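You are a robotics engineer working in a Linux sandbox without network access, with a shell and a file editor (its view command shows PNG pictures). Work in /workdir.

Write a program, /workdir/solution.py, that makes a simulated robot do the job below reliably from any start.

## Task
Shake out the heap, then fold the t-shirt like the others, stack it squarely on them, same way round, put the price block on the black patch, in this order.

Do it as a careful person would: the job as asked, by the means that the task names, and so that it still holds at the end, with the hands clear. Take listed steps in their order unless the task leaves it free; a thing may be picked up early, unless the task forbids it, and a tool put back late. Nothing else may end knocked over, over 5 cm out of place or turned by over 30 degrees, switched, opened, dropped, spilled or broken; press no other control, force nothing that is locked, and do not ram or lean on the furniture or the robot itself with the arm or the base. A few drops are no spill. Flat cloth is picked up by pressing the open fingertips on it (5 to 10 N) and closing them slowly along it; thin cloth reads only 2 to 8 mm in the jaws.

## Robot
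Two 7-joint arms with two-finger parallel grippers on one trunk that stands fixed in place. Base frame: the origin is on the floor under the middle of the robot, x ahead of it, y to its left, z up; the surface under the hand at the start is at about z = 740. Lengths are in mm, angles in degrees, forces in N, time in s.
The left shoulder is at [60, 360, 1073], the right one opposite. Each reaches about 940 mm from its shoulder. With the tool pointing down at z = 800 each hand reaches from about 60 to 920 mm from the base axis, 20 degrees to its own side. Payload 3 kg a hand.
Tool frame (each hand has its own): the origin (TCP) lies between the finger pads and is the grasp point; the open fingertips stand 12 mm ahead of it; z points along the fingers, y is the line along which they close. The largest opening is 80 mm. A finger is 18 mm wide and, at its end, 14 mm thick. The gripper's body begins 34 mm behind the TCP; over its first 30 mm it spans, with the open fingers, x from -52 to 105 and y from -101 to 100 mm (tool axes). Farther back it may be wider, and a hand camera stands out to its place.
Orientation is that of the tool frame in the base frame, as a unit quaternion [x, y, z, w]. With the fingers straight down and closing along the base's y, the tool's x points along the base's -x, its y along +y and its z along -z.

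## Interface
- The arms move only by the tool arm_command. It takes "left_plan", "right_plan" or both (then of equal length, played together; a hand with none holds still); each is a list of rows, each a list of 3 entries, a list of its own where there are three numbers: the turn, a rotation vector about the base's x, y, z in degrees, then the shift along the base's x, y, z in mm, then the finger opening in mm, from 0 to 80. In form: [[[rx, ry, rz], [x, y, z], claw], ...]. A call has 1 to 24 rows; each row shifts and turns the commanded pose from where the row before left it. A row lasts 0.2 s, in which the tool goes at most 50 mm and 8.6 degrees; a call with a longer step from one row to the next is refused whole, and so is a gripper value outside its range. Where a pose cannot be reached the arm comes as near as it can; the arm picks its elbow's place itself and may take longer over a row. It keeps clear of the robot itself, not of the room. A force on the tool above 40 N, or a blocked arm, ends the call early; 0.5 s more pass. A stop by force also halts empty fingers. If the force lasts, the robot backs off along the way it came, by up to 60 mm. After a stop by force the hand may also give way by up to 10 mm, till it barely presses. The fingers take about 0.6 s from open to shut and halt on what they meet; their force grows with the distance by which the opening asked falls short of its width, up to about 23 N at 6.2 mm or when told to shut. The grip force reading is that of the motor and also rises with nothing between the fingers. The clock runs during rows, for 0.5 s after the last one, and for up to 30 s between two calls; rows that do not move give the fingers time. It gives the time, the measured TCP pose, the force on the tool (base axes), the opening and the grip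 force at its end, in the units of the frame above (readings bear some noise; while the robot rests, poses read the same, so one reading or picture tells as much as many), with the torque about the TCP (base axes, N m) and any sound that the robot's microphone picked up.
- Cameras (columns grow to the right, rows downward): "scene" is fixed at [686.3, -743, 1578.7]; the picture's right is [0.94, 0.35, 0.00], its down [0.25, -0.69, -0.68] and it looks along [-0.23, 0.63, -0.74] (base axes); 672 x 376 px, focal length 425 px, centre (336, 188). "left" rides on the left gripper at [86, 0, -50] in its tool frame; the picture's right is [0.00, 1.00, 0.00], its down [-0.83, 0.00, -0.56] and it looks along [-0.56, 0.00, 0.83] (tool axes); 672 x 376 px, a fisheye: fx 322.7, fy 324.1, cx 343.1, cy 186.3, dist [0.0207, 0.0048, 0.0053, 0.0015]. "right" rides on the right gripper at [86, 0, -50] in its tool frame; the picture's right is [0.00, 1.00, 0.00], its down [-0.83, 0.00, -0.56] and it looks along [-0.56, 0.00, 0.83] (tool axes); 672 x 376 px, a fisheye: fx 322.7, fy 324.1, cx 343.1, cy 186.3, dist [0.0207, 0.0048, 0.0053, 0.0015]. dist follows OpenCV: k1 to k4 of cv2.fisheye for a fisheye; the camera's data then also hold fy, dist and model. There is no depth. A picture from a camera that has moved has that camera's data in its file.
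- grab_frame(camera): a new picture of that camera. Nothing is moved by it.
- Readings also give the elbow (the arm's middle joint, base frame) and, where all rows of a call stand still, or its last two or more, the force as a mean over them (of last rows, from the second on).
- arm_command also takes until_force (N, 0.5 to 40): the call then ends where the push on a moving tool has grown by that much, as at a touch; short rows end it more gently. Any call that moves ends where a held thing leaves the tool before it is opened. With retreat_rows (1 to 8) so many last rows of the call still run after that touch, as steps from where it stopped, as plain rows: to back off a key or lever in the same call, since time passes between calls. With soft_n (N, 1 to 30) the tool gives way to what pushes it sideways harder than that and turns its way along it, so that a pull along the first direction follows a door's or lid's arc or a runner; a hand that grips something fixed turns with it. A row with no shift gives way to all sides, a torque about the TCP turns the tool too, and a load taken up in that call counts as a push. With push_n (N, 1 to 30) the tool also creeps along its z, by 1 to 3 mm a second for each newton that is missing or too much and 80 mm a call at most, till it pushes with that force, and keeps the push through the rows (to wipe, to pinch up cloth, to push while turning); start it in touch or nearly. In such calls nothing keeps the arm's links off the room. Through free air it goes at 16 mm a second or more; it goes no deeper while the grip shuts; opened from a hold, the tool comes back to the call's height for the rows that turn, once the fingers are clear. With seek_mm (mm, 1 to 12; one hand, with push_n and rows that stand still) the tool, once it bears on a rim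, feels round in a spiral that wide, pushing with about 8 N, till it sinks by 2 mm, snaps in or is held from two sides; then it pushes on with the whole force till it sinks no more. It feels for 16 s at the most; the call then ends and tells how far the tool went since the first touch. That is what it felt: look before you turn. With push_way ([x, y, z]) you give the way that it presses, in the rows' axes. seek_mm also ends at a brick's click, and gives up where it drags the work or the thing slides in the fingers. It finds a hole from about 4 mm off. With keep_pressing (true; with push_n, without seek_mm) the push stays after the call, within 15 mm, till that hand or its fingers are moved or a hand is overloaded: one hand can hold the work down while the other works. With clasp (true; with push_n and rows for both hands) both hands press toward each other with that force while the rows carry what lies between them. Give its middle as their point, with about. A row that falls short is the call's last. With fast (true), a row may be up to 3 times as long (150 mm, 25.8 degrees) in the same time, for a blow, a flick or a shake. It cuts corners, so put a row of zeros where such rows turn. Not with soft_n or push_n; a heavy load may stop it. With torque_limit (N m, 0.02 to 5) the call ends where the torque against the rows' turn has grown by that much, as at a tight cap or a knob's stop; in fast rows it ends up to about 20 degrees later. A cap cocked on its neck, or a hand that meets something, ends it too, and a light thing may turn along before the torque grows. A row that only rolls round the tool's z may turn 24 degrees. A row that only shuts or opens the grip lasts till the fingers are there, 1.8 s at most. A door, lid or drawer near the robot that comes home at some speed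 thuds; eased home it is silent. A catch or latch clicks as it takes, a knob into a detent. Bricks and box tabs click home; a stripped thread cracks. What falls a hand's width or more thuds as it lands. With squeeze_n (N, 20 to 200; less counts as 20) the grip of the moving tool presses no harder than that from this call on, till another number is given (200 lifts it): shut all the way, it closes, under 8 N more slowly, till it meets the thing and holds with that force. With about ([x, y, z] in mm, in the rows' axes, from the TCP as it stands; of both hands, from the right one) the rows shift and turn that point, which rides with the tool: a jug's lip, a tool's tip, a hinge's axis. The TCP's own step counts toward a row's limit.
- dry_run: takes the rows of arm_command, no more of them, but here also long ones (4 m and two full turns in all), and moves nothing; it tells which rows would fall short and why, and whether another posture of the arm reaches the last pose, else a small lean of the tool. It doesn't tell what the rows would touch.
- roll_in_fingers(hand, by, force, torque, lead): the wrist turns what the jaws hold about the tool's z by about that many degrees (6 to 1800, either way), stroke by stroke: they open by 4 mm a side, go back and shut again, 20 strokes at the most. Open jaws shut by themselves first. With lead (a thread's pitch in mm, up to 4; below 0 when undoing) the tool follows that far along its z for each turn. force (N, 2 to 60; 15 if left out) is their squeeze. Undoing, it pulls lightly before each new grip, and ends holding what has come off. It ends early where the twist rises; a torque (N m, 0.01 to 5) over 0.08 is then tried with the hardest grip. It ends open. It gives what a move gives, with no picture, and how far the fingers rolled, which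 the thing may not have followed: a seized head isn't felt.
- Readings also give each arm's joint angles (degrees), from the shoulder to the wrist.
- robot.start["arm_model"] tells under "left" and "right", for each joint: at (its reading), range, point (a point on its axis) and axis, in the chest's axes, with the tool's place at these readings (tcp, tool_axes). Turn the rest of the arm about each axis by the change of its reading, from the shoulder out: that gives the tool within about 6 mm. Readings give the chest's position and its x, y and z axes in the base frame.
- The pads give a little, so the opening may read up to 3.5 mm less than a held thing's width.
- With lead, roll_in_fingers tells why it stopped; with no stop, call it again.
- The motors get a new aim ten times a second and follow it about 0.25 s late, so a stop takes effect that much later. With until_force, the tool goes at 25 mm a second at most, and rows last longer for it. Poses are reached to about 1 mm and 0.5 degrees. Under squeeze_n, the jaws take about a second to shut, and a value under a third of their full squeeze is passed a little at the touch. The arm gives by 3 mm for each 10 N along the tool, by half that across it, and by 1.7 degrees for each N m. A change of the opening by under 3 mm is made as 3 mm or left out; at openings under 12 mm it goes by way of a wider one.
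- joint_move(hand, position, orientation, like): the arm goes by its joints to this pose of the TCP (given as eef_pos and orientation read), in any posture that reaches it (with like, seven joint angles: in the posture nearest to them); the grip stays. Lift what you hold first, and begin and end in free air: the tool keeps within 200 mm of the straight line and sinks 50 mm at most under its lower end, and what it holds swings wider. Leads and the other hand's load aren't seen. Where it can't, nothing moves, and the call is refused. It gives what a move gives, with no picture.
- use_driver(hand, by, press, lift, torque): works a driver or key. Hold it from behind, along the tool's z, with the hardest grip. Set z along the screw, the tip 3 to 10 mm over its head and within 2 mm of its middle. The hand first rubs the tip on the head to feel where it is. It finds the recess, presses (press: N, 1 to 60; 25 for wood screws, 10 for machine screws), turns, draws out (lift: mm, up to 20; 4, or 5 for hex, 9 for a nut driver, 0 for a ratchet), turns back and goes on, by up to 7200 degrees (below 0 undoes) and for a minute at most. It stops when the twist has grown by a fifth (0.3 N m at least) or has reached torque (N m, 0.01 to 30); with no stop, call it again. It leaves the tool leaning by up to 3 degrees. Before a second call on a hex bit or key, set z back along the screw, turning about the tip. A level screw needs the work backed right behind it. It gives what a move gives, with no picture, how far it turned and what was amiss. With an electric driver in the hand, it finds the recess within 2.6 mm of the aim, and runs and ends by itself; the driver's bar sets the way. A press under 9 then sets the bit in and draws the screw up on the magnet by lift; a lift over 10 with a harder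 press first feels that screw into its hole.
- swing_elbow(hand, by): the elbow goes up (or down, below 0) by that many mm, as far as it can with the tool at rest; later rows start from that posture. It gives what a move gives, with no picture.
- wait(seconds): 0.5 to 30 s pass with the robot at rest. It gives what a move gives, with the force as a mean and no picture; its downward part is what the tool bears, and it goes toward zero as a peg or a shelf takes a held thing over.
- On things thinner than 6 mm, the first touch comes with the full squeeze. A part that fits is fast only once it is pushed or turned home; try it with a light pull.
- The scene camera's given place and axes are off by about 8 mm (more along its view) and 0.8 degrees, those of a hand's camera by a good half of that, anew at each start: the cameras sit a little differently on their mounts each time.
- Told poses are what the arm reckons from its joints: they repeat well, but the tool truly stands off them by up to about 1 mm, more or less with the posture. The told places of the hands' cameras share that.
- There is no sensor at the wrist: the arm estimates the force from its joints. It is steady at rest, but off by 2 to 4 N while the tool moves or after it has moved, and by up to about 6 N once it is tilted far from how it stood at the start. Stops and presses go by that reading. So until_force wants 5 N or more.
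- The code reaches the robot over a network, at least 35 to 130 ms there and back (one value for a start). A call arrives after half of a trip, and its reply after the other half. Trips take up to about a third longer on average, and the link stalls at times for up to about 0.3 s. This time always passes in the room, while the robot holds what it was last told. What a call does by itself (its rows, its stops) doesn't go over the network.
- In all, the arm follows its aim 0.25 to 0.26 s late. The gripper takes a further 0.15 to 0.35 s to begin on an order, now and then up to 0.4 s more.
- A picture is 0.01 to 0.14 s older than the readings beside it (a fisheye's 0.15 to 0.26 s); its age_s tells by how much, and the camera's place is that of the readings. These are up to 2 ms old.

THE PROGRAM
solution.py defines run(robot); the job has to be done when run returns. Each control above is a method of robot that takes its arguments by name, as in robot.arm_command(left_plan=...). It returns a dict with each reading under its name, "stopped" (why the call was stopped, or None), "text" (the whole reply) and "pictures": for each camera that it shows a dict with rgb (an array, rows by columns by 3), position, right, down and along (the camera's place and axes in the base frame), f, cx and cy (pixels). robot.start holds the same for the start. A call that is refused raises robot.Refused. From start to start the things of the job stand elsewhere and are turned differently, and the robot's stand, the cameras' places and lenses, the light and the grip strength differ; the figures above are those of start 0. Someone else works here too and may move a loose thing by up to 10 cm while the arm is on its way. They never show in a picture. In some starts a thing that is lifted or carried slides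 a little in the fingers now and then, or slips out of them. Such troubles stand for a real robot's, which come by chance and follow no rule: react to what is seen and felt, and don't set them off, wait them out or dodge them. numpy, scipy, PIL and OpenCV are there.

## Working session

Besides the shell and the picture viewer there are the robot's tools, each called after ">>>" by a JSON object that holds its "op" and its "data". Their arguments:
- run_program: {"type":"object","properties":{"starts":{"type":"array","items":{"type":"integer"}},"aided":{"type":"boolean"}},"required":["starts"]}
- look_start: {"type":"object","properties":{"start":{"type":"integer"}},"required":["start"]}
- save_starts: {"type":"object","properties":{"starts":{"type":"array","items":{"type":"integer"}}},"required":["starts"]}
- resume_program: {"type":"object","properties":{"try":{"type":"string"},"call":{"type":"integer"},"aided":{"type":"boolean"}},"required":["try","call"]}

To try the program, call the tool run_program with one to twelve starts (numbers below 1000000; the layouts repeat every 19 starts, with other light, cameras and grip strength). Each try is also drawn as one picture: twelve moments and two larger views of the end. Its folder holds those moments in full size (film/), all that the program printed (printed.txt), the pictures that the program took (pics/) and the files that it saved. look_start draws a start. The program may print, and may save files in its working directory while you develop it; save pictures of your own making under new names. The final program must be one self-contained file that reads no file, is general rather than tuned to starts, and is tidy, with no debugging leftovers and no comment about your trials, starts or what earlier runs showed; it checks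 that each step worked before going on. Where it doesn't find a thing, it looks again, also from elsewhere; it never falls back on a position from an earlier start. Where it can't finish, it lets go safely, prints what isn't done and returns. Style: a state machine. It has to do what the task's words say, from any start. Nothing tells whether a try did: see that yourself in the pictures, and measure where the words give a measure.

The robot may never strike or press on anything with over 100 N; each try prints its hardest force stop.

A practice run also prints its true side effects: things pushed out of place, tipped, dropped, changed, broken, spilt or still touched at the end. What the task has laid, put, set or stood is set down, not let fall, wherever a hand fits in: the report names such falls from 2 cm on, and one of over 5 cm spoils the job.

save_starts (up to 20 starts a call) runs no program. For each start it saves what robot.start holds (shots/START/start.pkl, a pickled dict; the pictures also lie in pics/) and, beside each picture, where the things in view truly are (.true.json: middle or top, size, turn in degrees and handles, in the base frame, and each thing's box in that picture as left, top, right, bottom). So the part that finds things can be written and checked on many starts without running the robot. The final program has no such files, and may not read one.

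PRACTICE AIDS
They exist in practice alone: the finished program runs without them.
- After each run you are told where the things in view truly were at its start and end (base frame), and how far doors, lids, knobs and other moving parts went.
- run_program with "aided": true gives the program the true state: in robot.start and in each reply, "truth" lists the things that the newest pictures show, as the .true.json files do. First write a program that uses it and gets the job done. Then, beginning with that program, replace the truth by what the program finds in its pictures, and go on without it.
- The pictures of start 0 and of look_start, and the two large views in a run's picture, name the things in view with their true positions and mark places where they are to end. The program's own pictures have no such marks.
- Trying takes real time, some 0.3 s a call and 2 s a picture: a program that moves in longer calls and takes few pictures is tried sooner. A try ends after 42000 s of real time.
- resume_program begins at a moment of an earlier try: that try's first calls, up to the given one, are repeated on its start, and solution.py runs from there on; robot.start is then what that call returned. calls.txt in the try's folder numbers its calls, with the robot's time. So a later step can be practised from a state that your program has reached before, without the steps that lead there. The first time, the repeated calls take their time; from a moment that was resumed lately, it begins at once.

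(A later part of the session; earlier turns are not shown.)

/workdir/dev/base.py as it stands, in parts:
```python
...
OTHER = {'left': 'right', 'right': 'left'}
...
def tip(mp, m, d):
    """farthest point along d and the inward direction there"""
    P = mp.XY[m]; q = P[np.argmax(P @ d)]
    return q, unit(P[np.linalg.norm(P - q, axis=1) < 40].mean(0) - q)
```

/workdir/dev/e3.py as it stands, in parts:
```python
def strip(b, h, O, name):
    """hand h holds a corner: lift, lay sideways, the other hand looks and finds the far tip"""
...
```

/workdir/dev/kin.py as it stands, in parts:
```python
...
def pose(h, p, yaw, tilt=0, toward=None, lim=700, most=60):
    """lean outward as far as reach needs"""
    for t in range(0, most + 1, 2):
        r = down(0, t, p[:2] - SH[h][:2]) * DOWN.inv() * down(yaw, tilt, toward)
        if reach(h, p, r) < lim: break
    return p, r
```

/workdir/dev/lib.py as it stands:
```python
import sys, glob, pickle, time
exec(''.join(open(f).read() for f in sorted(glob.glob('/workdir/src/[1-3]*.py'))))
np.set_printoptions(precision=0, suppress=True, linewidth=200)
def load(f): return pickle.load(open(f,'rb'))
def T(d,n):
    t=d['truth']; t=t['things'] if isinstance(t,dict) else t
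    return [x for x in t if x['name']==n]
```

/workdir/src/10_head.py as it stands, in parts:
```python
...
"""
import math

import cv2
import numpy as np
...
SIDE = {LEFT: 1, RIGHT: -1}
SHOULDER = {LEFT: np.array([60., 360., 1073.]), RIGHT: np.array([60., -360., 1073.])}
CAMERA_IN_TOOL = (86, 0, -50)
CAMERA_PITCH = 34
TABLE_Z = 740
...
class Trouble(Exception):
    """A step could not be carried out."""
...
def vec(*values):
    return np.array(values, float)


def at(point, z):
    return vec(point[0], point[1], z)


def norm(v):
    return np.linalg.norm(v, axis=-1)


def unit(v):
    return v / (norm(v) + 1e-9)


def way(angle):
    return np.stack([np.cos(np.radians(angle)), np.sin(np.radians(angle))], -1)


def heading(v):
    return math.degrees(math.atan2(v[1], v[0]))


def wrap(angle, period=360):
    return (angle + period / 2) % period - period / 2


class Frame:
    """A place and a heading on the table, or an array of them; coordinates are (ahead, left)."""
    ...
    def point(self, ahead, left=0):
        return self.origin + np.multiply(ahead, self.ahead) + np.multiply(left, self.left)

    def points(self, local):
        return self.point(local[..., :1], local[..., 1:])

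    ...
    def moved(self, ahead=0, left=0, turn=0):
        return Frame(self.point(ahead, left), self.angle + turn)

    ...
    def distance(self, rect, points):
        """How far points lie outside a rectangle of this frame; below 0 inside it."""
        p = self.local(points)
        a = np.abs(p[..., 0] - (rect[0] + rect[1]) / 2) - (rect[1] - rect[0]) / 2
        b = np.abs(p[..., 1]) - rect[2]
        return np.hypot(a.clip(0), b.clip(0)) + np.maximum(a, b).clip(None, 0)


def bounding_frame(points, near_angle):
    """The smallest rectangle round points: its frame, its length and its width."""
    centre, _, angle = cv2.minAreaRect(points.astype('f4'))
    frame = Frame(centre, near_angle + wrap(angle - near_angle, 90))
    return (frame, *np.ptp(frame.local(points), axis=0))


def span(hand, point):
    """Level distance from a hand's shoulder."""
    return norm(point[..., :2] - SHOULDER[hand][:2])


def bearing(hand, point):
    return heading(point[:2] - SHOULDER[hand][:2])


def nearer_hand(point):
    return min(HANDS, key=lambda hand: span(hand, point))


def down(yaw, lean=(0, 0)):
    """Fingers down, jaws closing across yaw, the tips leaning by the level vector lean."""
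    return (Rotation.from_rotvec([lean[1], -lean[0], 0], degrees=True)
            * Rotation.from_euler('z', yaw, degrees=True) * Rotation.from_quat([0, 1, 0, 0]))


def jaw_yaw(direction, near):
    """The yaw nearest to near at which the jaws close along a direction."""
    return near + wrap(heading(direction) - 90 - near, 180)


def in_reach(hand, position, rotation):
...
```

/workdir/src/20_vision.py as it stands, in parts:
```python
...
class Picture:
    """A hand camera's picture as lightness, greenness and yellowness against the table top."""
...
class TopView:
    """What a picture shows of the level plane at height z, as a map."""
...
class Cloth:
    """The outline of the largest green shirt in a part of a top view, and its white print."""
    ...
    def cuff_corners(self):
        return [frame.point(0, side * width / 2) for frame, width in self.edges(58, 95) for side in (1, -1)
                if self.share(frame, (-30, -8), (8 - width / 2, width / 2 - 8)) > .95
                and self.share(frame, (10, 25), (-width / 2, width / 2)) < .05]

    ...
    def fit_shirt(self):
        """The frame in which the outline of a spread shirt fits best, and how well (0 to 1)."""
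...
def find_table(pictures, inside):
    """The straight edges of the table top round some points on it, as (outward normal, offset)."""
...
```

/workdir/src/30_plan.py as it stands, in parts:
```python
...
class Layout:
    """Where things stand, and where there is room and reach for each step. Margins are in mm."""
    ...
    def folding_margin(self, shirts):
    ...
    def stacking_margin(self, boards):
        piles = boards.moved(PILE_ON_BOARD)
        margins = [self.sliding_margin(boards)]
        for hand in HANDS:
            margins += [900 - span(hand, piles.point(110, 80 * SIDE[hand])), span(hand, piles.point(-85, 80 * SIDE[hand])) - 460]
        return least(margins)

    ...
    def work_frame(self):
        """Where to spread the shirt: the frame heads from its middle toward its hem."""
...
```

View /tmp/z.png

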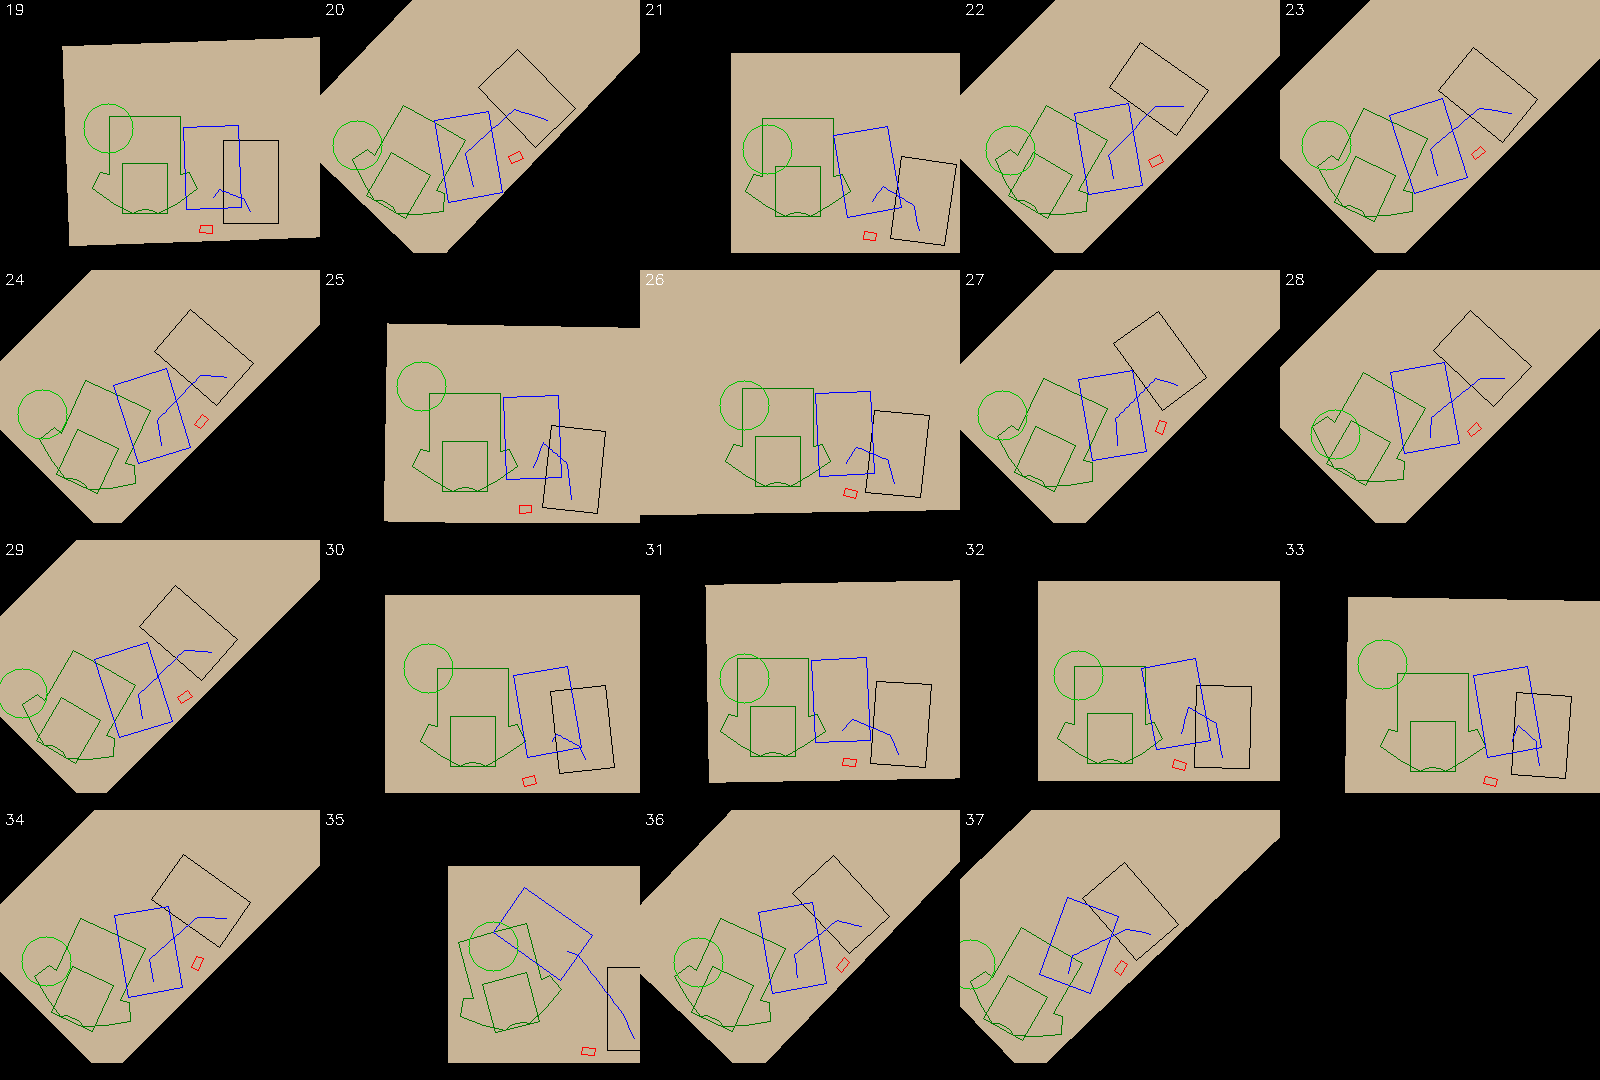

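```bash
cd /workdir
python3 - <<'EOF'
s=open('/workdir/src/10_head.py').read()
a=s.index('def down(')
s=s[:a]
s=s.replace("import math\n","import math\nfrom collections import namedtuple\n")
open('/workdir/src/10_head.py','w').write(s+'''def jaw_yaw(direction, near):
    """The yaw nearest to near at which the jaws close along a direction."""
    return near + wrap(heading(direction) - 90 - near, 180)

''')
EOF
cat > src/40_arms.py <<'EOF'

# ---------------------------------------------------------------- moving the arms

# The fingers point down and close across yaw; their tips lean by the level vector lean (degrees).
# What is left out stays as it is.
Pose = namedtuple('Pose', 'position yaw lean opening', defaults=(None,) * 4)
UPRIGHT = vec(0, 0)


def rotation_of(yaw, lean):
    return (Rotation.from_rotvec([lean[1], -lean[0], 0], degrees=True)
            * Rotation.from_euler('z', yaw, degrees=True) * Rotation.from_quat([0, 1, 0, 0]))


def in_reach(hand, position, lean, stretch=705):
    axis = rotation_of(0, lean).apply([0, 0, 1])
    wrist = position - 207 * axis - SHOULDER[hand]
    along = wrist @ axis
    return math.hypot(along, norm(wrist - along * axis) - 88) < stretch


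def reaching(hand, position, lean):
    """The lean, turned outward no more than the reach asks for."""
    outward = way(bearing(hand, position))
    return next((lean + extra * outward for extra in range(50) if in_reach(hand, position, lean + extra * outward)), lean)


def looking(hand, target, height):
    """A pose from which the hand's camera looks down on a place, as steeply as it can."""
    yaw = bearing(hand, target)
    for slant in range(4, 60, 2):
        lean = way(yaw) * (slant + 3 - CAMERA_PITCH)
        camera = at(target - way(yaw) * height * math.tan(math.radians(slant)), TABLE_Z + height)
        position = camera - rotation_of(yaw, lean).apply(CAMERA_IN_TOOL)
        if in_reach(hand, position, lean, 690):
            break
    return Pose(position, yaw, lean, 80)


class Arms:
    """Gathers straight moves of one hand or both into rows, and runs them."""

    def __init__(self, robot):
        self.robot = robot
        self.aim = {hand: Pose(yaw=0, opening=80) for hand in HANDS}
        self.take(robot.start)

    def take(self, reading):
        """Carry on from where the hands are."""
        self.reading, self.steps = reading, []
        for hand in HANDS:
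            rotation = Rotation.from_quat(reading[hand + '_orientation'])
            axis = rotation.apply([0, 0, 1])
            lean = unit(axis[:2]) * math.degrees(math.atan2(norm(axis[:2]), -axis[2]))
            turn = (rotation_of(self.aim[hand].yaw, lean).inv() * rotation).as_rotvec(degrees=True)[2]
            self.aim[hand] = Pose(vec(*reading[hand + '_eef_pos']), self.aim[hand].yaw - turn, lean, self.aim[hand].opening)

    def position(self, hand):
        return self.aim[hand].position

    def width(self, hand):
        return self.reading[hand + '_width']

    def to(self, goals, pace=45):
        """Add a move to goals (hand: Pose), at no more than pace mm a row."""
        starts, ends, count = dict(self.aim), {}, 1
        for hand, goal in goals.items():
            end = Pose(*(old if new is None else new for old, new in zip(starts[hand], goal)))
            end = ends[hand] = end._replace(lean=reaching(hand, end.position, end.lean))
            turn = math.hypot(end.yaw - starts[hand].yaw, norm(end.lean - starts[hand].lean))
            count = max(count, math.ceil(norm(end.position - starts[hand].position) / pace), math.ceil(turn / 7.5))
        for share in np.arange(1, count + 1) / count:
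            step = {}
            for hand, end in ends.items():
                before = self.aim[hand]
                now = self.aim[hand] = Pose(*(a + share * (b - a) for a, b in zip(starts[hand][:3], end)), end.opening)
                turn = rotation_of(now.yaw, now.lean) * rotation_of(before.yaw, before.lean).inv()
                step[hand] = [turn.as_rotvec(degrees=True).tolist(), (now.position - before.position).tolist(), float(now.opening)]
            self.steps.append((step, dict(self.aim)))
        return self

    def shift(self, hands, offset, pace=45):
        return self.to({hand: Pose(self.position(hand) + offset) for hand in hands}, pace)

    def rise(self, hands, z):
        low = {hand: Pose(at(self.position(hand), z)) for hand in hands if self.position(hand)[2] < z}
        return self.to(low) if low else self

    def grip(self, hands, opening):
        return self.to({hand: Pose(opening=opening) for hand in hands})

    def go(self, **options):
        """Run the gathered moves, and check that the hands got there."""
        steps, goal = self.steps, dict(self.aim)
        for first in range(0, len(steps), 24):
            part = steps[first:first + 24]
            plans = {hand + '_plan': [step.get(hand, [[0, 0, 0], [0, 0, 0], float(aim[hand].opening)]) for step, aim in part]
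                     for hand in HANDS if any(hand in step for step, _ in part)}
            if 'fall short' in self.robot.dry_run(**plans)['text']:
                self.take(self.reading)
                raise Trouble('a move is out of reach')
            self.aim = dict(part[-1][1])
            self.take(self.robot.arm_command(**plans, **options))
            if self.reading['stopped']:
                if 'until_force' in options:
                    return
                raise Trouble(self.reading['stopped'])
        if any(norm(self.position(hand) - goal[hand].position) > 15 for hand in HANDS):
            raise Trouble('a hand did not get to its place')

    def picture(self, hand):
        return Picture(self.robot.grab_frame(camera=hand)['pictures'][hand])

EOF
cat > dev/b.sh <<'EOF'
#!/bin/bash
cd /workdir
if [ "$1" = final ]; then cat src/*.py > solution.py; else cat src/*.py dev/hook.py "$@" > solution.py; fi
python3 -m py_compile solution.py
EOF
chmod +x dev/b.sh
cat > dev/hook.py <<'EOF'

# ======== dev hook
import pickle, time, traceback, inspect
np.set_printoptions(precision=0, suppress=True, linewidth=200)
_LOG = open('log.txt', 'w'); _T0 = time.time()
def log(*a): print(*a, file=_LOG, flush=True)
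def _truth(r, name='green t-shirt'):
    t = r.get('truth') or []; t = t['things'] if isinstance(t, dict) else t
    return [x for x in t if x['name'] == name]
class Spy:
    def __init__(s, robot): s.r = robot; s.start = robot.start; s.Refused = robot.Refused; s.k = 0; s.n = 0; s.job = None
    def where(s): return '/'.join(f.function for f in inspect.stack(0)[2:7][::-1] if f.function not in ('go', 'run', 'call', 'main', 'picture', '<module>', '<listcomp>', '<lambda>'))
    def __getattr__(s, name):
        def call(**kw):
            s.k += 1; r = getattr(s.r, name)(**kw)
            if name == 'dry_run':
                if 'every row' not in r['text']: log(f'#{s.k} DRY', s.where(), r['text'][:400])
            elif name == 'grab_frame':
                s.n += 1; c = kw['camera']; tag = f'{s.n:02d}_' + s.where().split('/')[0]
                pickle.dump({'pic': r['pictures'][c], 'truth': r.get('truth')}, open(f'v_{tag}.pkl', 'wb'))
                t = _truth(r); log(f'#{s.k} pic {tag} {c}', *([t[0]['top_z'], t[0]['lies_open'], np.array(t[0]['own_corners'] + [t[0]['neck']]).astype(int).tolist()] if t else []))
            else:
                log(f"#{s.k} [{time.time()-_T0:.0f}s {r['time_s']:.0f}] {s.where()}", *[f"|{h[0]} {np.round(r[h+'_eef_pos']).astype(int).tolist()} Fz{r[h+'_contact_force'][2]} w{r[h+'_width']} q{np.round(r[h+'_joint angles']).astype(int).tolist()} Ey{r[h+'_elbow'][1]:.0f}".replace(', ', ',') for h in HANDS if h + '_plan' in kw or name != 'arm_command'])
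                for line in r['text'].split('\n'):
                    if line.strip() and not line.startswith(('left_', 'right_', 'chest', 'time_s', 'left joints', 'right joints', 'truth', 'stops so far')): log('      >>', line[:300])
            return r
        return call
def run(robot):
    try: main(Spy(robot))
    except Exception as e: log(traceback.format_exc()); print('CRASH', repr(e)[:150])
EOF
cat > dev/x1.py <<'EOF'

def main(robot):
    A = Arms(robot)
    for (x, y, a) in ((480, -100, 0), (480, 250, -25)):
      for lean in (0, 6, 12, 18):
        F = Frame(vec(x, y), a); P = lambda h, d: Pose(at(F.point(0, SIDE[h] * d), 920), a - 90 * SIDE[h], -SIDE[h] * F.left * lean)
        A.to({h: P(h, 150) for h in HANDS}).go()
        for d in (90, 85, 80, 75, 70, 65):
            try: A.to({h: P(h, d) for h in HANDS}, 10).go()
            except Trouble as e: log('RES', x, y, lean, d, e); break
            log('RES', x, y, lean, d, 'ok', round(norm(A.position(LEFT) - A.position(RIGHT))), A.reading['left_contact_force'])
EOF
dev/b.sh dev/x1.py
```

```text
(no output)
```

>>> {"op": "run_program", "data": {"starts": [25], "aided": true}}

```text
start 25: the program ran to its end; ended at 64 s after 112 calls; force stops 0; side effects: none; picture: runs/025_start25/film.png
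truly, at the start (base frame, mm): green t-shirt middle [795.0, 184.0, 775.0], its own corners (two of the hem, then the upper outer ends) [[695.0, 177.0, 742.0], [782.0, 150.0, 741.0], [856.0, 103.0, 741.0], [776.0, 286.0, 741.0]], the middle of its top edge [897.0, 208.0, 748.0], 22% lying open; price block middle [303.0, -232.0, 755.0], turned -89.0 degrees; black patch top [342.0, -414.0, 754.0], turned -96.0 degrees; folded green t-shirt middle [505.0, -435.0, 782.0], turned -95.0 degrees; folded green t-shirt middle [511.0, -431.0, 762.0], turned -97.0 degrees; pine display board middle [461.0, -427.0, 747.0], turned -96.0 degrees
truly, at the end (base frame, mm): green t-shirt middle [795.0, 184.0, 775.0], its own corners (two of the hem, then the upper outer ends) [[695.0, 177.0, 742.0], [782.0, 150.0, 741.0], [856.0, 103.0, 741.0], [776.0, 286.0, 741.0]], the middle of its top edge [897.0, 208.0, 748.0], 22% lying open; price block middle [303.0, -232.0, 755.0], turned -89.0 degrees; black patch top [342.0, -414.0, 754.0], turned -96.0 degrees
```

```bash
cd /workdir; grep -E "RES|DRY|>>|Error" runs/025_start25/log.txt | cut -c1-330; cat runs/025_start25/printed.txt
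```

```text
RES 480 -100 0 90 ok 180 [1.8, -0.5, 0.2]
RES 480 -100 0 85 ok 171 [0.7, -0.1, -0.3]
RES 480 -100 0 80 ok 160 [0.5, -0.2, -0.2]
RES 480 -100 0 75 ok 150 [1.1, 0.1, -1.3]
RES 480 -100 0 70 ok 140 [1.6, 0.0, 0.1]
RES 480 -100 0 65 ok 130 [0.6, -0.3, 0.5]
RES 480 -100 6 90 ok 179 [0.4, 1.0, 0.7]
RES 480 -100 6 85 ok 170 [0.1, -2.1, -0.1]
RES 480 -100 6 80 ok 160 [0.4, 0.5, 0.2]
RES 480 -100 6 75 ok 150 [1.4, 0.9, -0.9]
RES 480 -100 6 70 ok 140 [0.8, -0.5, 0.5]
RES 480 -100 6 65 ok 130 [1.0, 0.4, 0.4]
RES 480 -100 12 90 ok 179 [-0.7, 0.8, -1.4]
RES 480 -100 12 85 ok 171 [-0.8, 0.6, -0.7]
RES 480 -100 12 80 ok 160 [1.0, 2.3, -0.4]
RES 480 -100 12 75 ok 150 [2.0, 1.8, -0.1]
RES 480 -100 12 70 ok 140 [0.9, -1.4, -1.4]
RES 480 -100 12 65 ok 130 [-0.4, -0.9, -1.0]
RES 480 -100 18 90 ok 178 [-0.2, -3.0, 0.5]
RES 480 -100 18 85 ok 171 [-0.1, -1.6, -1.4]
RES 480 -100 18 80 ok 159 [-0.8, -0.5, 0.1]
RES 480 -100 18 75 ok 150 [0.3, 0.1, -0.8]
RES 480 -100 18 70 ok 140 [1.2, -0.4, -0.7]
RES 480 -100 18 65 ok 130 [0.2, -0.4, 0.6]
RES 480 250 0 90 ok 181 [-1.9, -0.7, -1.2]
RES 480 250 0 85 ok 170 [-0.8, 0.4, -0.2]
RES 480 250 0 80 ok 161 [1.4, 0.9, -0.4]
RES 480 250 0 75 ok 149 [1.1, 0.8, -0.4]
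RES 480 250 0 70 ok 141 [1.0, 0.7, 0.8]
RES 480 250 0 65 ok 130 [-0.2, -0.5, 1.0]
RES 480 250 6 90 ok 179 [0.8, 1.1, -0.9]
RES 480 250 6 85 ok 170 [1.7, -1.0, -1.2]
RES 480 250 6 80 ok 160 [1.9, -1.2, 0.0]
RES 480 250 6 75 ok 151 [1.7, -1.3, 0.6]
RES 480 250 6 70 ok 139 [1.1, -1.2, 0.3]
RES 480 250 6 65 ok 129 [-0.2, 0.0, -1.4]
RES 480 250 12 90 ok 180 [0.5, -1.5, -0.3]
RES 480 250 12 85 ok 170 [0.1, -0.1, -0.2]
RES 480 250 12 80 ok 160 [0.7, -0.5, 0.9]
RES 480 250 12 75 ok 150 [1.4, -0.8, -1.1]
RES 480 250 12 70 ok 140 [1.6, 0.1, 1.5]
RES 480 250 12 65 ok 130 [1.2, 0.4, 1.8]
RES 480 250 18 90 ok 180 [1.1, -1.7, 1.0]
RES 480 250 18 85 ok 169 [1.9, -0.8, 0.0]
RES 480 250 18 80 ok 160 [1.1, 0.4, -0.2]
RES 480 250 18 75 ok 151 [1.3, -0.6, 0.7]
RES 480 250 18 70 ok 138 [0.4, -0.2, 0.6]
RES 480 250 18 65 ok 131 [0.5, -0.9, 0.4]
```

```bash
cd /workdir
cat > dev/x1.py <<'EOF'

def main(robot):
    A = Arms(robot)
    for x, y in ((342, -414), (337, -526), (315, -329), (296, -247), (294, -484), (345, -668), (280, -330)):
        for lean in (0, 7, 14, 21):
            p = vec(x, y); l = -way(bearing(RIGHT, p)) * lean
            A.to({RIGHT: Pose(vec(450, -350, 950), 0, UPRIGHT)}).to({RIGHT: Pose(at(p, 880), 0, l)})
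            try: A.go()
            except Trouble as e: log('RES', x, y, lean, 'hover', e); continue
            t = robot.dry_run(right_plan=[[[0, 0, 0], [0, 0, -20], 80]] * 6)['text']
            log('RES', x, y, round(span(RIGHT, p)), lean, np.array(A.reading['right_joint angles']), np.array(A.reading['right_elbow']), t[:260])
            if 'every row' in t: break
EOF
dev/b.sh dev/x1.py
```

```text
(no output)
```

>>> {"op": "run_program", "data": {"starts": [25]}}

```text
start 25: the program ran to its end; ended at 29 s after 30 calls; force stops 0; side effects: none; picture: runs/026_start25/film.png
truly, at the start (base frame, mm): green t-shirt middle [795.0, 184.0, 775.0], its own corners (two of the hem, then the upper outer ends) [[695.0, 177.0, 742.0], [782.0, 150.0, 741.0], [856.0, 103.0, 741.0], [776.0, 286.0, 741.0]], the middle of its top edge [897.0, 208.0, 748.0], 22% lying open; price block middle [303.0, -232.0, 755.0], turned -89.0 degrees; black patch top [342.0, -414.0, 754.0], turned -96.0 degrees; folded green t-shirt middle [505.0, -435.0, 782.0], turned -95.0 degrees; folded green t-shirt middle [511.0, -431.0, 762.0], turned -97.0 degrees; pine display board middle [461.0, -427.0, 747.0], turned -96.0 degrees
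truly, at the end (base frame, mm): green t-shirt middle [795.0, 184.0, 775.0], its own corners (two of the hem, then the upper outer ends) [[695.0, 177.0, 742.0], [782.0, 150.0, 741.0], [856.0, 103.0, 741.0], [776.0, 286.0, 741.0]], the middle of its top edge [897.0, 208.0, 748.0], 22% lying open; price block middle [303.0, -232.0, 755.0], turned -89.0 degrees; black patch top [342.0, -414.0, 754.0], turned -96.0 degrees; pine display board middle [461.0, -427.0, 747.0], turned -96.0 degrees; folded green t-shirt middle [505.0, -435.0, 782.0], turned -95.0 degrees; folded green t-shirt middle [511.0, -431.0, 762.0], turned -97.0 degrees
```

```bash
cd /workdir; grep -E "RES|>>|Error" runs/026_start25/log.txt | cut -c1-380; cat runs/026_start25/printed.txt
```

```text
RES 342 -414 287 0 [ 28. -30. -53. 174. -45.  34.  19.] [ -11. -472. 1372.] right hand would fall short: row 4, 5, 6 (row 4: the arm would meet the robot's body; short by 12.0 mm and 0.0 degrees; another posture of the arm reaches the last pose)
RES 342 -414 287 7 [ 34. -29. -55. 170. -38.  41.  15.] [   6. -477. 1373.] every row is in reach
RES 337 -526 323 0 [ 23. -28. -66. 167. -48.  36.   1.] [ -22. -477. 1367.] every row is in reach
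RES 315 -329 0 hover a move is out of reach
RES 315 -329 257 7 [ 50. -38. -58. 174. -46.  47.  38.] [  12. -526. 1350.] right hand would fall short: row 4, 5, 6 (row 4: the arm would meet the robot's body; short by 20.0 mm and 0.0 degrees; another posture of the arm reaches the last pose)
RES 315 -329 257 14 [ 56. -35. -60. 170. -40.  53.  35.] [  37. -521. 1356.] every row is in reach
RES 296 -247 262 0 [-29. -70.  80. 174.  78.  71. -22.] [-157. -148. 1195.] every row is in reach
RES 294 -484 265 0 [-80. -59.  76. 174.  73.  61. -74.] [  96.  -89. 1252.] every row is in reach
RES 345 -668 420 0 [-134.  -48.   93.  147.   65.   54.  -91.] [ 283. -245. 1282.] every row is in reach
RES 280 -330 0 hover a move is out of reach
RES 280 -330 7 hover a move is out of reach
RES 280 -330 222 14 [-48. -68.  78. 172.  64.  80. -37.] [ -71.  -92. 1205.] every row is in reach
```

```bash
cd /workdir
python3 - <<'EOF'
s=open('/workdir/src/40_arms.py').read()
a=s.index('def in_reach'); b=s.index('def looking')
s=s[:a]+'''def stretch(hand, position, lean):
    """The distance from shoulder to wrist that a pose of the tool asks for."""
    axis = rotation_of(0, lean).apply([0, 0, 1])
    wrist = position - 207 * axis - SHOULDER[hand]
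    along = wrist @ axis
    return math.hypot(along, norm(wrist - along * axis) - 88)


def reaching(hand, position, lean):
    """The lean, turned outward or inward no more than the arm's reach asks for."""
    change = way(bearing(hand, position)) * (1 if span(hand, position) > 500 else -1)
    leans = (lean + degrees * change for degrees in range(50))
    return next((each for each in leans if 240 < stretch(hand, position, each) < 705), lean)


'''+s[b:]
s=s.replace("if in_reach(hand, position, lean, 690):","if stretch(hand, position, lean) < 690:")
open('/workdir/src/40_arms.py','w').write(s)
EOF
cat > src/50_job.py <<'EOF'

# ---------------------------------------------------------------- the job

# The path of a fold, as (share of the way, share of the height).
ARC = ((.12, .48), (.3, .84), (.5, 1), (.7, .85), (.88, .5), (1, 0))


class Job:
    """A state machine: each state looks, acts, and returns the state that comes next."""

    def __init__(self, robot):
        self.arms = Arms(robot)
        self.layout = None      # the table, the board's home and the block
        self.board = None       # where the board stands now
        self.work = None        # where the shirt is spread
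        self.shirt = None       # the shirt's middle, heading toward its hem
        self.grab = None        # the hand and the corner that shake_out begins with
        self.pile = None
        self.visits = {}

    def run(self, state=None):
        state = state or self.survey
        while state:
            self.visits[state.__name__] = self.visits.get(state.__name__, 0) + 1
            if self.visits[state.__name__] > 6:
                raise Trouble('too many ' + state.__name__)
            state = state()

    # -------- looking

    def resting(self, hand):
        """A pose out of the way of the other hand."""
        angle = SIDE[hand] * np.clip(5 + SIDE[hand] * self.work.origin[1] / 9, 0, 35) if self.work else 0
        return Pose(at(SHOULDER[hand][:2] + way(angle) * 420, 1020), angle, UPRIGHT, 80)

    def bring(self, hand, pose):
        """Gather the moves that take a hand to a pose in free air, and the other one out of its way."""
        return self.arms.rise(HANDS, 880).to({hand: pose, OTHER[hand]: self.resting(OTHER[hand])})

    def look(self, target, height, hand=None):
        hand = hand or nearer_hand(target)
        self.bring(hand, looking(hand, target, height)).go()
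        return self.arms.picture(hand)

    def cloth_in(self, picture, near, z=TABLE_Z + 4):
        view = TopView(picture, near, z)
        on_pile = TopView(picture, near, z).xy
        camera = picture.position
        on_pile = camera[:2] + (view.xy - camera[:2]) * (camera[2] - 780) / (camera[2] - z)
        return Cloth(view, self.board.moved(PILE_ON_BOARD).distance(FOLDED, on_pile) > 25)

    def see_cloth(self, near, height=480, z=TABLE_Z + 4, hand=None):
        """The shirt near a place; if it is missing or cut off, look again from farther up."""
        for attempt in range(3):
            try:
                cloth = self.cloth_in(self.look(near, height + 50 * attempt, hand), near, z)
            except Trouble:
                near = self.work.origin
                continue
            if cloth.whole:
                return cloth
            near = cloth.centre
        raise Trouble('the shirt is not to be seen')

    def search(self, find, near, height, what):
        """Look for a thing at a place, then round it; once found, look straight at it."""
        for offset in ((0, 0), (120, 0), (0, 150), (0, -100), (200, 250)):
            place = near + offset
            found = find(self.look(place, height + (100 if any(offset) else 0), RIGHT), place)
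            if found and (any(offset) or norm(found.origin - place) > 60):
                found = find(self.look(found.origin, height, RIGHT), found.origin)
            if found:
                return found
        raise Trouble(f'the {what} is not to be seen')

    def see_board(self):
        self.board = self.search(find_board, self.board.point(40), 380, 'board')
        return self.board

    # -------- handling cloth

    def pinch(self, goals, z=752):
        """Press open fingertips on the cloth and shut them. goals are poses with level positions."""
        arms, low = self.arms, {}
        for hand, goal in goals.items():
            lean = reaching(hand, at(goal.position, z), goal.lean)
            drop = abs(lean @ way(goal.yaw + 90)) * (goal.opening / 2 + 6) + abs(lean @ way(goal.yaw)) * 6
            low[hand] = Pose(at(goal.position, z + math.radians(drop)), goal.yaw, lean, goal.opening)
        for above, pace in ((90, 45), (18, 36), (0, 5)):
            arms.to({hand: pose._replace(position=pose.position + (0, 0, above)) for hand, pose in low.items()}, pace)
        arms.grip(goals, 0).go()
        self.check_hold(goals)

    def check_hold(self, hands):
        if any(self.arms.width(hand) < .8 for hand in hands):
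            raise Trouble('the cloth is not in the fingers')

    def pinch_edge(self, hand, point, inward, near_yaw=None, alone=True):
        yaw = jaw_yaw(inward, bearing(hand, point) - 20 * SIDE[hand] if near_yaw is None else near_yaw)
        if alone:
            self.bring(hand, Pose(at(point, 900), yaw, UPRIGHT, 36))
        self.pinch({hand: Pose(point, yaw, inward * 3, 36)})

    def pinch_abreast(self, frame, inward, half_width, z, opening):
        """Pinch an edge at two places, left and right of a frame, with the jaws closing along it."""
        goals = {hand: Pose(frame[hand].origin, frame[hand].angle - 90 * SIDE[hand],
                            frame[hand].ahead * inward * 5 - frame[hand].left * SIDE[hand] * 5, opening) for hand in HANDS}
        self.arms.rise(HANDS, 900).to({hand: goal._replace(position=at(frame[hand].point(0, 70 * SIDE[hand]), 930))
                                       for hand, goal in goals.items()})
        self.pinch(goals, z)

    def turn_over(self, targets, z, rise):
        """Carry pinched cloth in an arc to level targets and let it go there."""
        arms = self.arms
        starts = {hand: arms.position(hand) for hand in targets}
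        for share, height in ARC:
            arms.to({hand: Pose(start + share * (at(targets[hand], z) - start)
                                + (0, 0, height * rise * norm(targets[hand] - start[:2]) / 2))
                     for hand, start in starts.items()}, 35)
        arms.go()
        self.check_hold(targets)
        self.release({hand: unit(targets[hand] - starts[hand][:2]) for hand in targets})

    def release(self, onward, opening=26):
        """Open the fingers and draw them off the cloth, each along its level direction."""
        self.arms.grip(onward, opening)
        self.arms.to({hand: Pose(self.arms.position(hand) + at(d * 9, 12)) for hand, d in onward.items()})
        self.arms.shift(onward, vec(0, 0, 70)).go()

    def shake_and_lay(self, length, end):
        """Stretch the cloth between the hands, shake it, and lay it by drawing it away from the robot."""
        arms, work = self.arms, self.work
        across = (arms.position(LEFT) - arms.position(RIGHT))[:2]
        turn = wrap(work.angle + 90 - heading(across))
        yaws = {hand: work.angle + SIDE[hand] * np.clip(SIDE[hand] * (arms.aim[hand].yaw + turn - work.angle), -90, 45) for hand in HANDS}

        def both(ahead, z):
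            return {hand: Pose(at(work.point(ahead, SIDE[hand] * norm(across) / 2), z), yaws[hand], UPRIGHT) for hand in HANDS}
        top, start = TABLE_Z + length + 12, end - length - 30
        arms.rise(HANDS, 900).to(both(0, top + 50)).go()
        for _ in range(2):
            arms.to(both(0, top + 120), 140).grip(HANDS, 0).to(both(0, top + 40), 140).grip(HANDS, 0)
        arms.go(fast=True)
        for ahead, z in ((start, top + 10), (start + 50, top - 80), (end - 70, 800), (end, 768)):
            arms.to(both(ahead, z))
        arms.go()
        self.check_hold(HANDS)
        self.release({hand: work.ahead for hand in HANDS}, 40)

    def slide_board(self, goal, packet=None):
        """Press the open fingertips on the board, in front of the pile, and slide it."""
        arms, board = self.arms, self.board
        route = self.layout.route(board, goal, packet)[1]
        self.bring(RIGHT, Pose(at(board.origin, 900), board.angle, UPRIGHT, 80))
        arms.to({RIGHT: Pose(at(board.origin, BOARD_Z + 32), lean=UPRIGHT)}).shift([RIGHT], vec(0, 0, -15), 5).go()
        arms.grip([RIGHT], 80).grip([RIGHT], 80).grip([RIGHT], 80).go(push_n=18)
        for i in range(1, len(route.angle)):
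            arms.to({RIGHT: Pose(at(route.origin[i], arms.position(RIGHT)[2]), route.angle[i], UPRIGHT)}, 20)
        arms.go(push_n=18)
        arms.shift([RIGHT], vec(0, 0, 30)).to({RIGHT: Pose(at(goal.origin, 880))}).go()
        self.board = goal

    # -------- states

    def survey(self):
        arms, pictures = self.arms, []
        for x, lean in ((440, UPRIGHT), (400, vec(-25, 0))):
            arms.to({hand: Pose(vec(x, 250 * SIDE[hand], 1200), 0, lean, 80) for hand in HANDS}).go()
            pictures += [arms.picture(hand) for hand in HANDS]
        middle = vec(600, -150)
        boards, blocks = ([found for found in (find(picture, middle, 640) for picture in pictures[::-1]) if found]
                          for find in (find_board, find_block))
        self.board = boards[0] if boards else Frame(middle, 0)
        home = self.see_board()
        block = blocks[0] if blocks else self.search(find_block, home.point(0, 150), 300, 'price block')
        heaps = []
        for picture in pictures:
            try:
                heaps.append(self.cloth_in(picture, picture.position[:2] + (250, 0), 770))
            except Trouble:
                continue
        if not heaps:
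            raise Trouble('the heap is not to be seen')
        heap = max(heaps, key=lambda cloth: (cloth.whole, -norm(cloth.centre - cloth.view.picture.position[:2]))).centre
        edges = find_table(pictures, np.array([heap, home.origin, home.point(PILE_ON_BOARD), block.origin]))
        self.layout = Layout(edges, home, block)
        self.work = self.layout.work_frame()
        self.shirt = Frame(heap, self.work.angle)
        return self.choose_corner

    def choose_corner(self):
        """Pick a corner that sticks out of the heap, best that of a cuff."""
        cloth = self.see_cloth(self.shirt.origin, 380)
        cuffs = cloth.cuff_corners()

        def merit(corner):
            point, bluntness = corner
            is_cuff = any(norm(point - cuff) < 5 for cuff in cuffs)
            return norm(point - cloth.centre) - 200 * bluntness + 50 * is_cuff - 3 * max(0, span(nearer_hand(point), point) - 800)
        point = max(cloth.corners(), key=merit)[0] if cloth.corners() else cloth.tip(-self.work.ahead)
        self.grab = (LEFT if span(LEFT, point) < 830 else RIGHT), point, cloth.inward(point)
        return self.shake_out

    def shake_out(self):
        """Draw the shirt out by one corner, take its far end with the other hand, and shake it."""
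        arms, work, (hand, point, inward) = self.arms, self.work, self.grab
        other, side = OTHER[hand], SIDE[hand]
        self.pinch_edge(hand, point + inward * 8, inward)
        arms.to({hand: Pose(at(point * .8 + work.point(20, -130 * side) * .2, 980), lean=UPRIGHT)})
        for left, z in ((-100, 1230), (-150, 1190), (-70, 1080), (210, 830), (270, 790)):
            arms.to({hand: Pose(at(work.point(20, left * side), z), work.angle - 50 * side, UPRIGHT)})
        arms.to({other: looking(other, work.point(20, -130 * side), 350)}).go()
        self.check_hold([hand])
        cloth = self.cloth_in(arms.picture(other), work.origin)
        point = cloth.tip(-work.left * side)
        inward = cloth.inward(point)
        self.pinch_edge(other, point + inward * 8, inward, work.angle + 45 * side, alone=False)
        self.shake_and_lay(300, 160)
        return self.check_spread

    def check_spread(self):
        """Go on once the shirt lies open, face down, with its hem away from the robot."""
        work = self.work
        cloth = self.cloth = self.see_cloth(work.origin)
        self.shirt, overlap = cloth.fit_shirt()
        hem = cloth.hem()
        log('SPREAD', self.shirt.origin, round(self.shirt.angle), round(overlap, 3), hem and (hem[0].origin, round(hem[0].angle), round(hem[1])), 'print', cloth.print.sum() * 4, 'margin', round(self.layout.folding_margin(self.shirt)))
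        if hem is None or abs(wrap(hem[0].angle - work.angle, 180)) > 60:
            self.shirt = Frame(cloth.centre, work.angle)
            return self.choose_corner
        hem_far = hem[0].ahead @ work.ahead > 0
        if hem_far and cloth.print.sum() * cloth.view.step ** 2 > 1200:
            cuffs = {hand: cloth.tip(-SIDE[hand] * hem[0].left - .4 * hem[0].ahead) for hand in HANDS}
            hand = min(HANDS, key=lambda hand: span(hand, cuffs[hand]))
            self.grab = hand, cuffs[hand], cloth.inward(cuffs[hand])
            return self.shake_out
        if hem_far and overlap > .88 and self.layout.folding_margin(self.shirt) > -25:
            return self.fold_sleeves
        self.hem = hem
        return self.lay_flat

    def lay_flat(self):
        """Take the shirt by the corners of its hem, shake it and lay it flat."""
        (hem, width), work, goals = self.hem, self.work, {}
        for hand in HANDS:
            side = SIDE[hand] * np.sign(hem.left @ work.left)
            point, inward = hem.point(0, side * width / 2), unit(-hem.ahead - side * hem.left)
            goals[hand] = Pose(point + inward * 11, jaw_yaw(inward, work.angle - 30 * SIDE[hand]), inward * 3, 36)
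        self.arms.to({hand: goal._replace(position=at(goal.position + SIDE[hand] * 50 * work.left, 950)) for hand, goal in goals.items()})
        self.pinch(goals)
        self.shake_and_lay(370, 182)
        return self.check_spread

    def fold_sleeves(self):
        shirt, cloth = self.shirt, self.cloth
        ahead, left = shirt.local(cloth.points).T
        for hand in HANDS:
            side = SIDE[hand]
            point = cloth.points[np.argmax(np.where(ahead < 15, side * left - .3 * ahead, -1e3))]
            point = point + cloth.inward(point) * 10
            a, b = shirt.local(point)
            self.pinch_edge(hand, point, -side * shirt.left)
            self.turn_over({hand: shirt.point(a - 5, 2 * 94 * side - b)}, 764, .9)
        return self.fold_sides

    def fold_sides(self):
        """Bring in what is left of the sides near the hem."""
        shirt = self.shirt
        cloth = self.cloth = self.see_cloth(shirt.origin, 450, TABLE_Z + 7)
        ahead, left = shirt.local(cloth.points).T
        log('STRIP', [(a, int(left[np.abs(ahead - a) < 10].max(initial=-99)), int(left[np.abs(ahead - a) < 10].min(initial=99))) for a in range(-160, 200, 48)], round(ahead.min()), round(ahead.max()))
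        for side in (1, -1):
            index = np.argmax(np.where(ahead > 45, side * left + .2 * ahead, -1e3))
            if side * left[index] > 112:
                point = cloth.points[index] + cloth.inward(cloth.points[index]) * 10
                a, b = shirt.local(point)
                hand = nearer_hand(point)
                self.pinch_edge(hand, point, cloth.inward(point))
                self.turn_over({hand: shirt.point(a - 5, 2 * 90 * side - b)}, 762, .75)
                return self.fold_sides
        return self.fold_half

    def fold_half(self):
        strip, length, _ = bounding_frame(self.cloth.points, self.shirt.angle)
        ahead, left = strip.local(self.cloth.points).T
        chest = left[np.abs(ahead + 100) < 40]
        middle, corners, targets = (chest.max() + chest.min()) / 2, {}, {}
        for hand, side in SIDE.items():
            across = side * max((side * left[ahead > ahead.max() - 40]).max() - 13, 70)
            corners[hand] = strip.moved(ahead[np.abs(left - across) < 8].max() - 11, across)
        apart = abs(strip.local(corners[LEFT].origin)[1] - strip.local(corners[RIGHT].origin)[1])
        self.pinch_abreast(corners, -1, apart / 2, 753, 36)
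        self.turn_over({hand: strip.point(ahead.min() + 50, middle + side * max(apart / 2 - 3, 72)) for hand, side in SIDE.items()}, 772, .85)
        self.shirt = strip.moved(ahead.min() + 100, middle)
        return self.fetch_board

    def see_packet(self):
        cloth = self.see_cloth(self.shirt.origin, 350, TABLE_Z + 16, RIGHT)
        self.shirt, length, width = bounding_frame(cloth.points, self.shirt.angle)
        log('PACKET', self.shirt.origin, round(self.shirt.angle), round(length), round(width), 'fill', round(len(cloth.points) * 4 / length / width, 2))
        return cloth

    def fetch_board(self):
        self.see_packet()
        self.layout.home = self.see_board()
        stand = self.layout.stand(self.shirt)
        self.slide_board(stand, self.shirt)
        self.see_board()
        log('BOARD', stand.origin, stand.angle, self.board.origin, round(self.board.angle, 1), round(self.layout.stacking_margin(self.board)))
        return self.stack

    def see_pile(self, z):
        centre = self.board.point(PILE_ON_BOARD)
        view = TopView(self.look(centre, 380, RIGHT), centre, z, 200)
        return Cloth(view, self.board.distance(BOARD, view.xy) < 25)

    def stack(self):
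        """Lift the folded shirt by its fold with both hands, and draw it onto the pile from beyond."""
        arms = self.arms
        self.pile, length, width = bounding_frame(self.see_pile(PILE_Z - 12).points, self.board.angle)
        log('PILE', self.pile.origin, round(self.pile.angle, 1), round(length), round(width))
        cloth, packet, pile = self.see_packet(), self.shirt, self.pile
        ahead, left = packet.local(cloth.points).T
        near_fold = left[ahead > ahead.max() - 60]
        middle, half = (near_fold.max() + near_fold.min()) / 2, max(np.ptp(near_fold) / 2 - 15, 72)
        self.pinch_abreast({hand: packet.moved(ahead[np.abs(left - middle - side * half) < 9].max() - 12, middle + side * half)
                            for hand, side in SIDE.items()}, -1, half, 755, 40)

        def both(frame, ahead, z, tilt=0):
            return {hand: Pose(at(frame.point(ahead, side * (half + 2)), z), frame.angle - 90 * side,
                               frame.ahead * tilt - frame.left * side * 5) for hand, side in SIDE.items()}
        fold = packet.moved(ahead.max() - 12, middle)
        for back, z in ((20, 830), (60, 895), (120, 945), (150, 1020)):
            arms.to(both(fold, -back, z), 30)
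        arms.to(both(pile, 40, 1025, 15), 30).to(both(pile, 120, 1015, 30), 20).go()
        self.check_hold(HANDS)
        arms.robot.grab_frame(camera='scene')
        for ahead, z in ((120, 965), (60, 918), (0, 872), (-55, 832), (-90, 814)):
            arms.to(both(pile, ahead, z, 30), 20)
        arms.go()
        self.check_hold(HANDS)
        arms.robot.grab_frame(camera='scene')
        self.release({hand: -pile.ahead for hand in HANDS}, 28)
        return self.check_stack

    def check_stack(self):
        cloth = self.see_pile(PILE_Z + 8)
        local = self.pile.local(cloth.points)
        log('STACK', local.min(0), local.max(0))
        return self.return_board

    def return_board(self):
        home = self.layout.home
        board = self.see_board()
        log('HOME', board.origin - home.origin, round(board.angle - home.angle, 1))
        if norm(board.point(120) - home.point(120)) < 18 and abs(wrap(board.angle - home.angle)) < 7:
            return self.place_block
        self.slide_board(home)
        return self.return_board

    def place_block(self):
        arms, board = self.arms, self.board
        block = self.layout.block = self.search(find_block, self.layout.block.origin, 280, 'price block')
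        yaw, spot = jaw_yaw(block.ahead, board.angle), board.point(-4)
        tilt = max(norm(reaching(RIGHT, at(point, 765), UPRIGHT)) for point in (block.origin, spot))
        arms.to({RIGHT: Pose(at(block.origin, 850), yaw, -tilt * way(yaw), 80)})
        arms.to({RIGHT: Pose(at(block.origin, 760), yaw, -tilt * way(yaw))}, 25).grip([RIGHT], 40).go()
        if not 44 < arms.width(RIGHT) < 54:
            arms.grip([RIGHT], 80).shift([RIGHT], vec(0, 0, 80)).go()
            return self.place_block
        arms.shift([RIGHT], vec(0, 0, 30), 20)
        arms.to({RIGHT: Pose(at(spot, 790), board.angle, -tilt * board.ahead)}, 25).go()
        arms.shift([RIGHT], vec(0, 0, -20), 4).go(until_force=6)
        arms.grip([RIGHT], 72).shift([RIGHT], vec(0, 0, 90), 30).go()
        return self.check_block

    def check_block(self):
        block = self.layout.block = self.search(find_block, self.board.origin, 300, 'price block')
        log('BLOCK', self.board.local(block.origin))
        self.look(self.board.point(130), 350, RIGHT)
        self.arms.to({hand: self.resting(hand) for hand in HANDS}).go()
        return None


def run(robot):
    Job(robot).run()
EOF
cat > dev/full.py <<'EOF'

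def _save(job, name):
    pickle.dump({k: (v.origin, v.angle) if isinstance(v, Frame) else v for k, v in dict(board=job.board, work=job.work, shirt=job.shirt, pile=job.pile, home=job.layout.home, block=job.layout.block, edges=job.layout.edges, yaws={h: job.arms.aim[h].yaw for h in HANDS}).items()}, open(name, 'wb'))
STOP = globals().get('STOP')
def _wrap(name):
    f = getattr(Job, name)
    def g(self):
        log(f'== {name} (after call {self.arms.robot.k})')
        if self.layout: _save(self, f'job_{self.arms.robot.k:03d}_{name}.pkl')
        if name == STOP: return None
        return f(self)
    g.__name__ = name; setattr(Job, name, g)
_names = list(vars(Job))
for _n in _names[_names.index('survey'):]:
    if not _n.startswith(('see_', '__')): _wrap(_n)
def main(robot):
    job = Job(robot); R = globals().get('RESUME')
    if R:
        d = pickle.loads(bytes.fromhex(R[1])); F = lambda k: d[k] and Frame(*d[k])
        job.board, job.work, job.shirt, job.pile = F('board'), F('work'), F('shirt'), F('pile'); job.layout = Layout(d['edges'], F('home'), F('block'))
        job.arms.aim = {h: Pose(yaw=d['yaws'][h], opening=max(30, min(80, robot.start[h + '_width']))) for h in HANDS}; job.arms.take(robot.start)
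    job.run(R and getattr(job, R[0]))
EOF
python3 - <<'EOF'
s=open('/workdir/dev/hook.py').read()
s=s.replace("inspect.stack(0)[2:7][::-1] if f.function not in ('go', 'run',","inspect.stack(0)[2:9][::-1] if f.function not in ('g', 'go', 'run',").replace("return '/'.join(f.function for f in","return '/'.join(f.function for f in").replace("if f.function not in (","if f.filename == __file__ and f.function not in (").replace("__file__","_FILE").replace("_LOG = open","_FILE = inspect.currentframe().f_code.co_filename; _LOG = open")
open('/workdir/dev/hook.py','w').write(s)
EOF
echo "STOP='fold_sleeves'" > /tmp/stop.py; dev/b.sh /tmp/stop.py dev/full.py
```

```text
(no output)
```

```bash
cd /workdir; dev/b.sh dev/full.py
```

```text
(no output)
```

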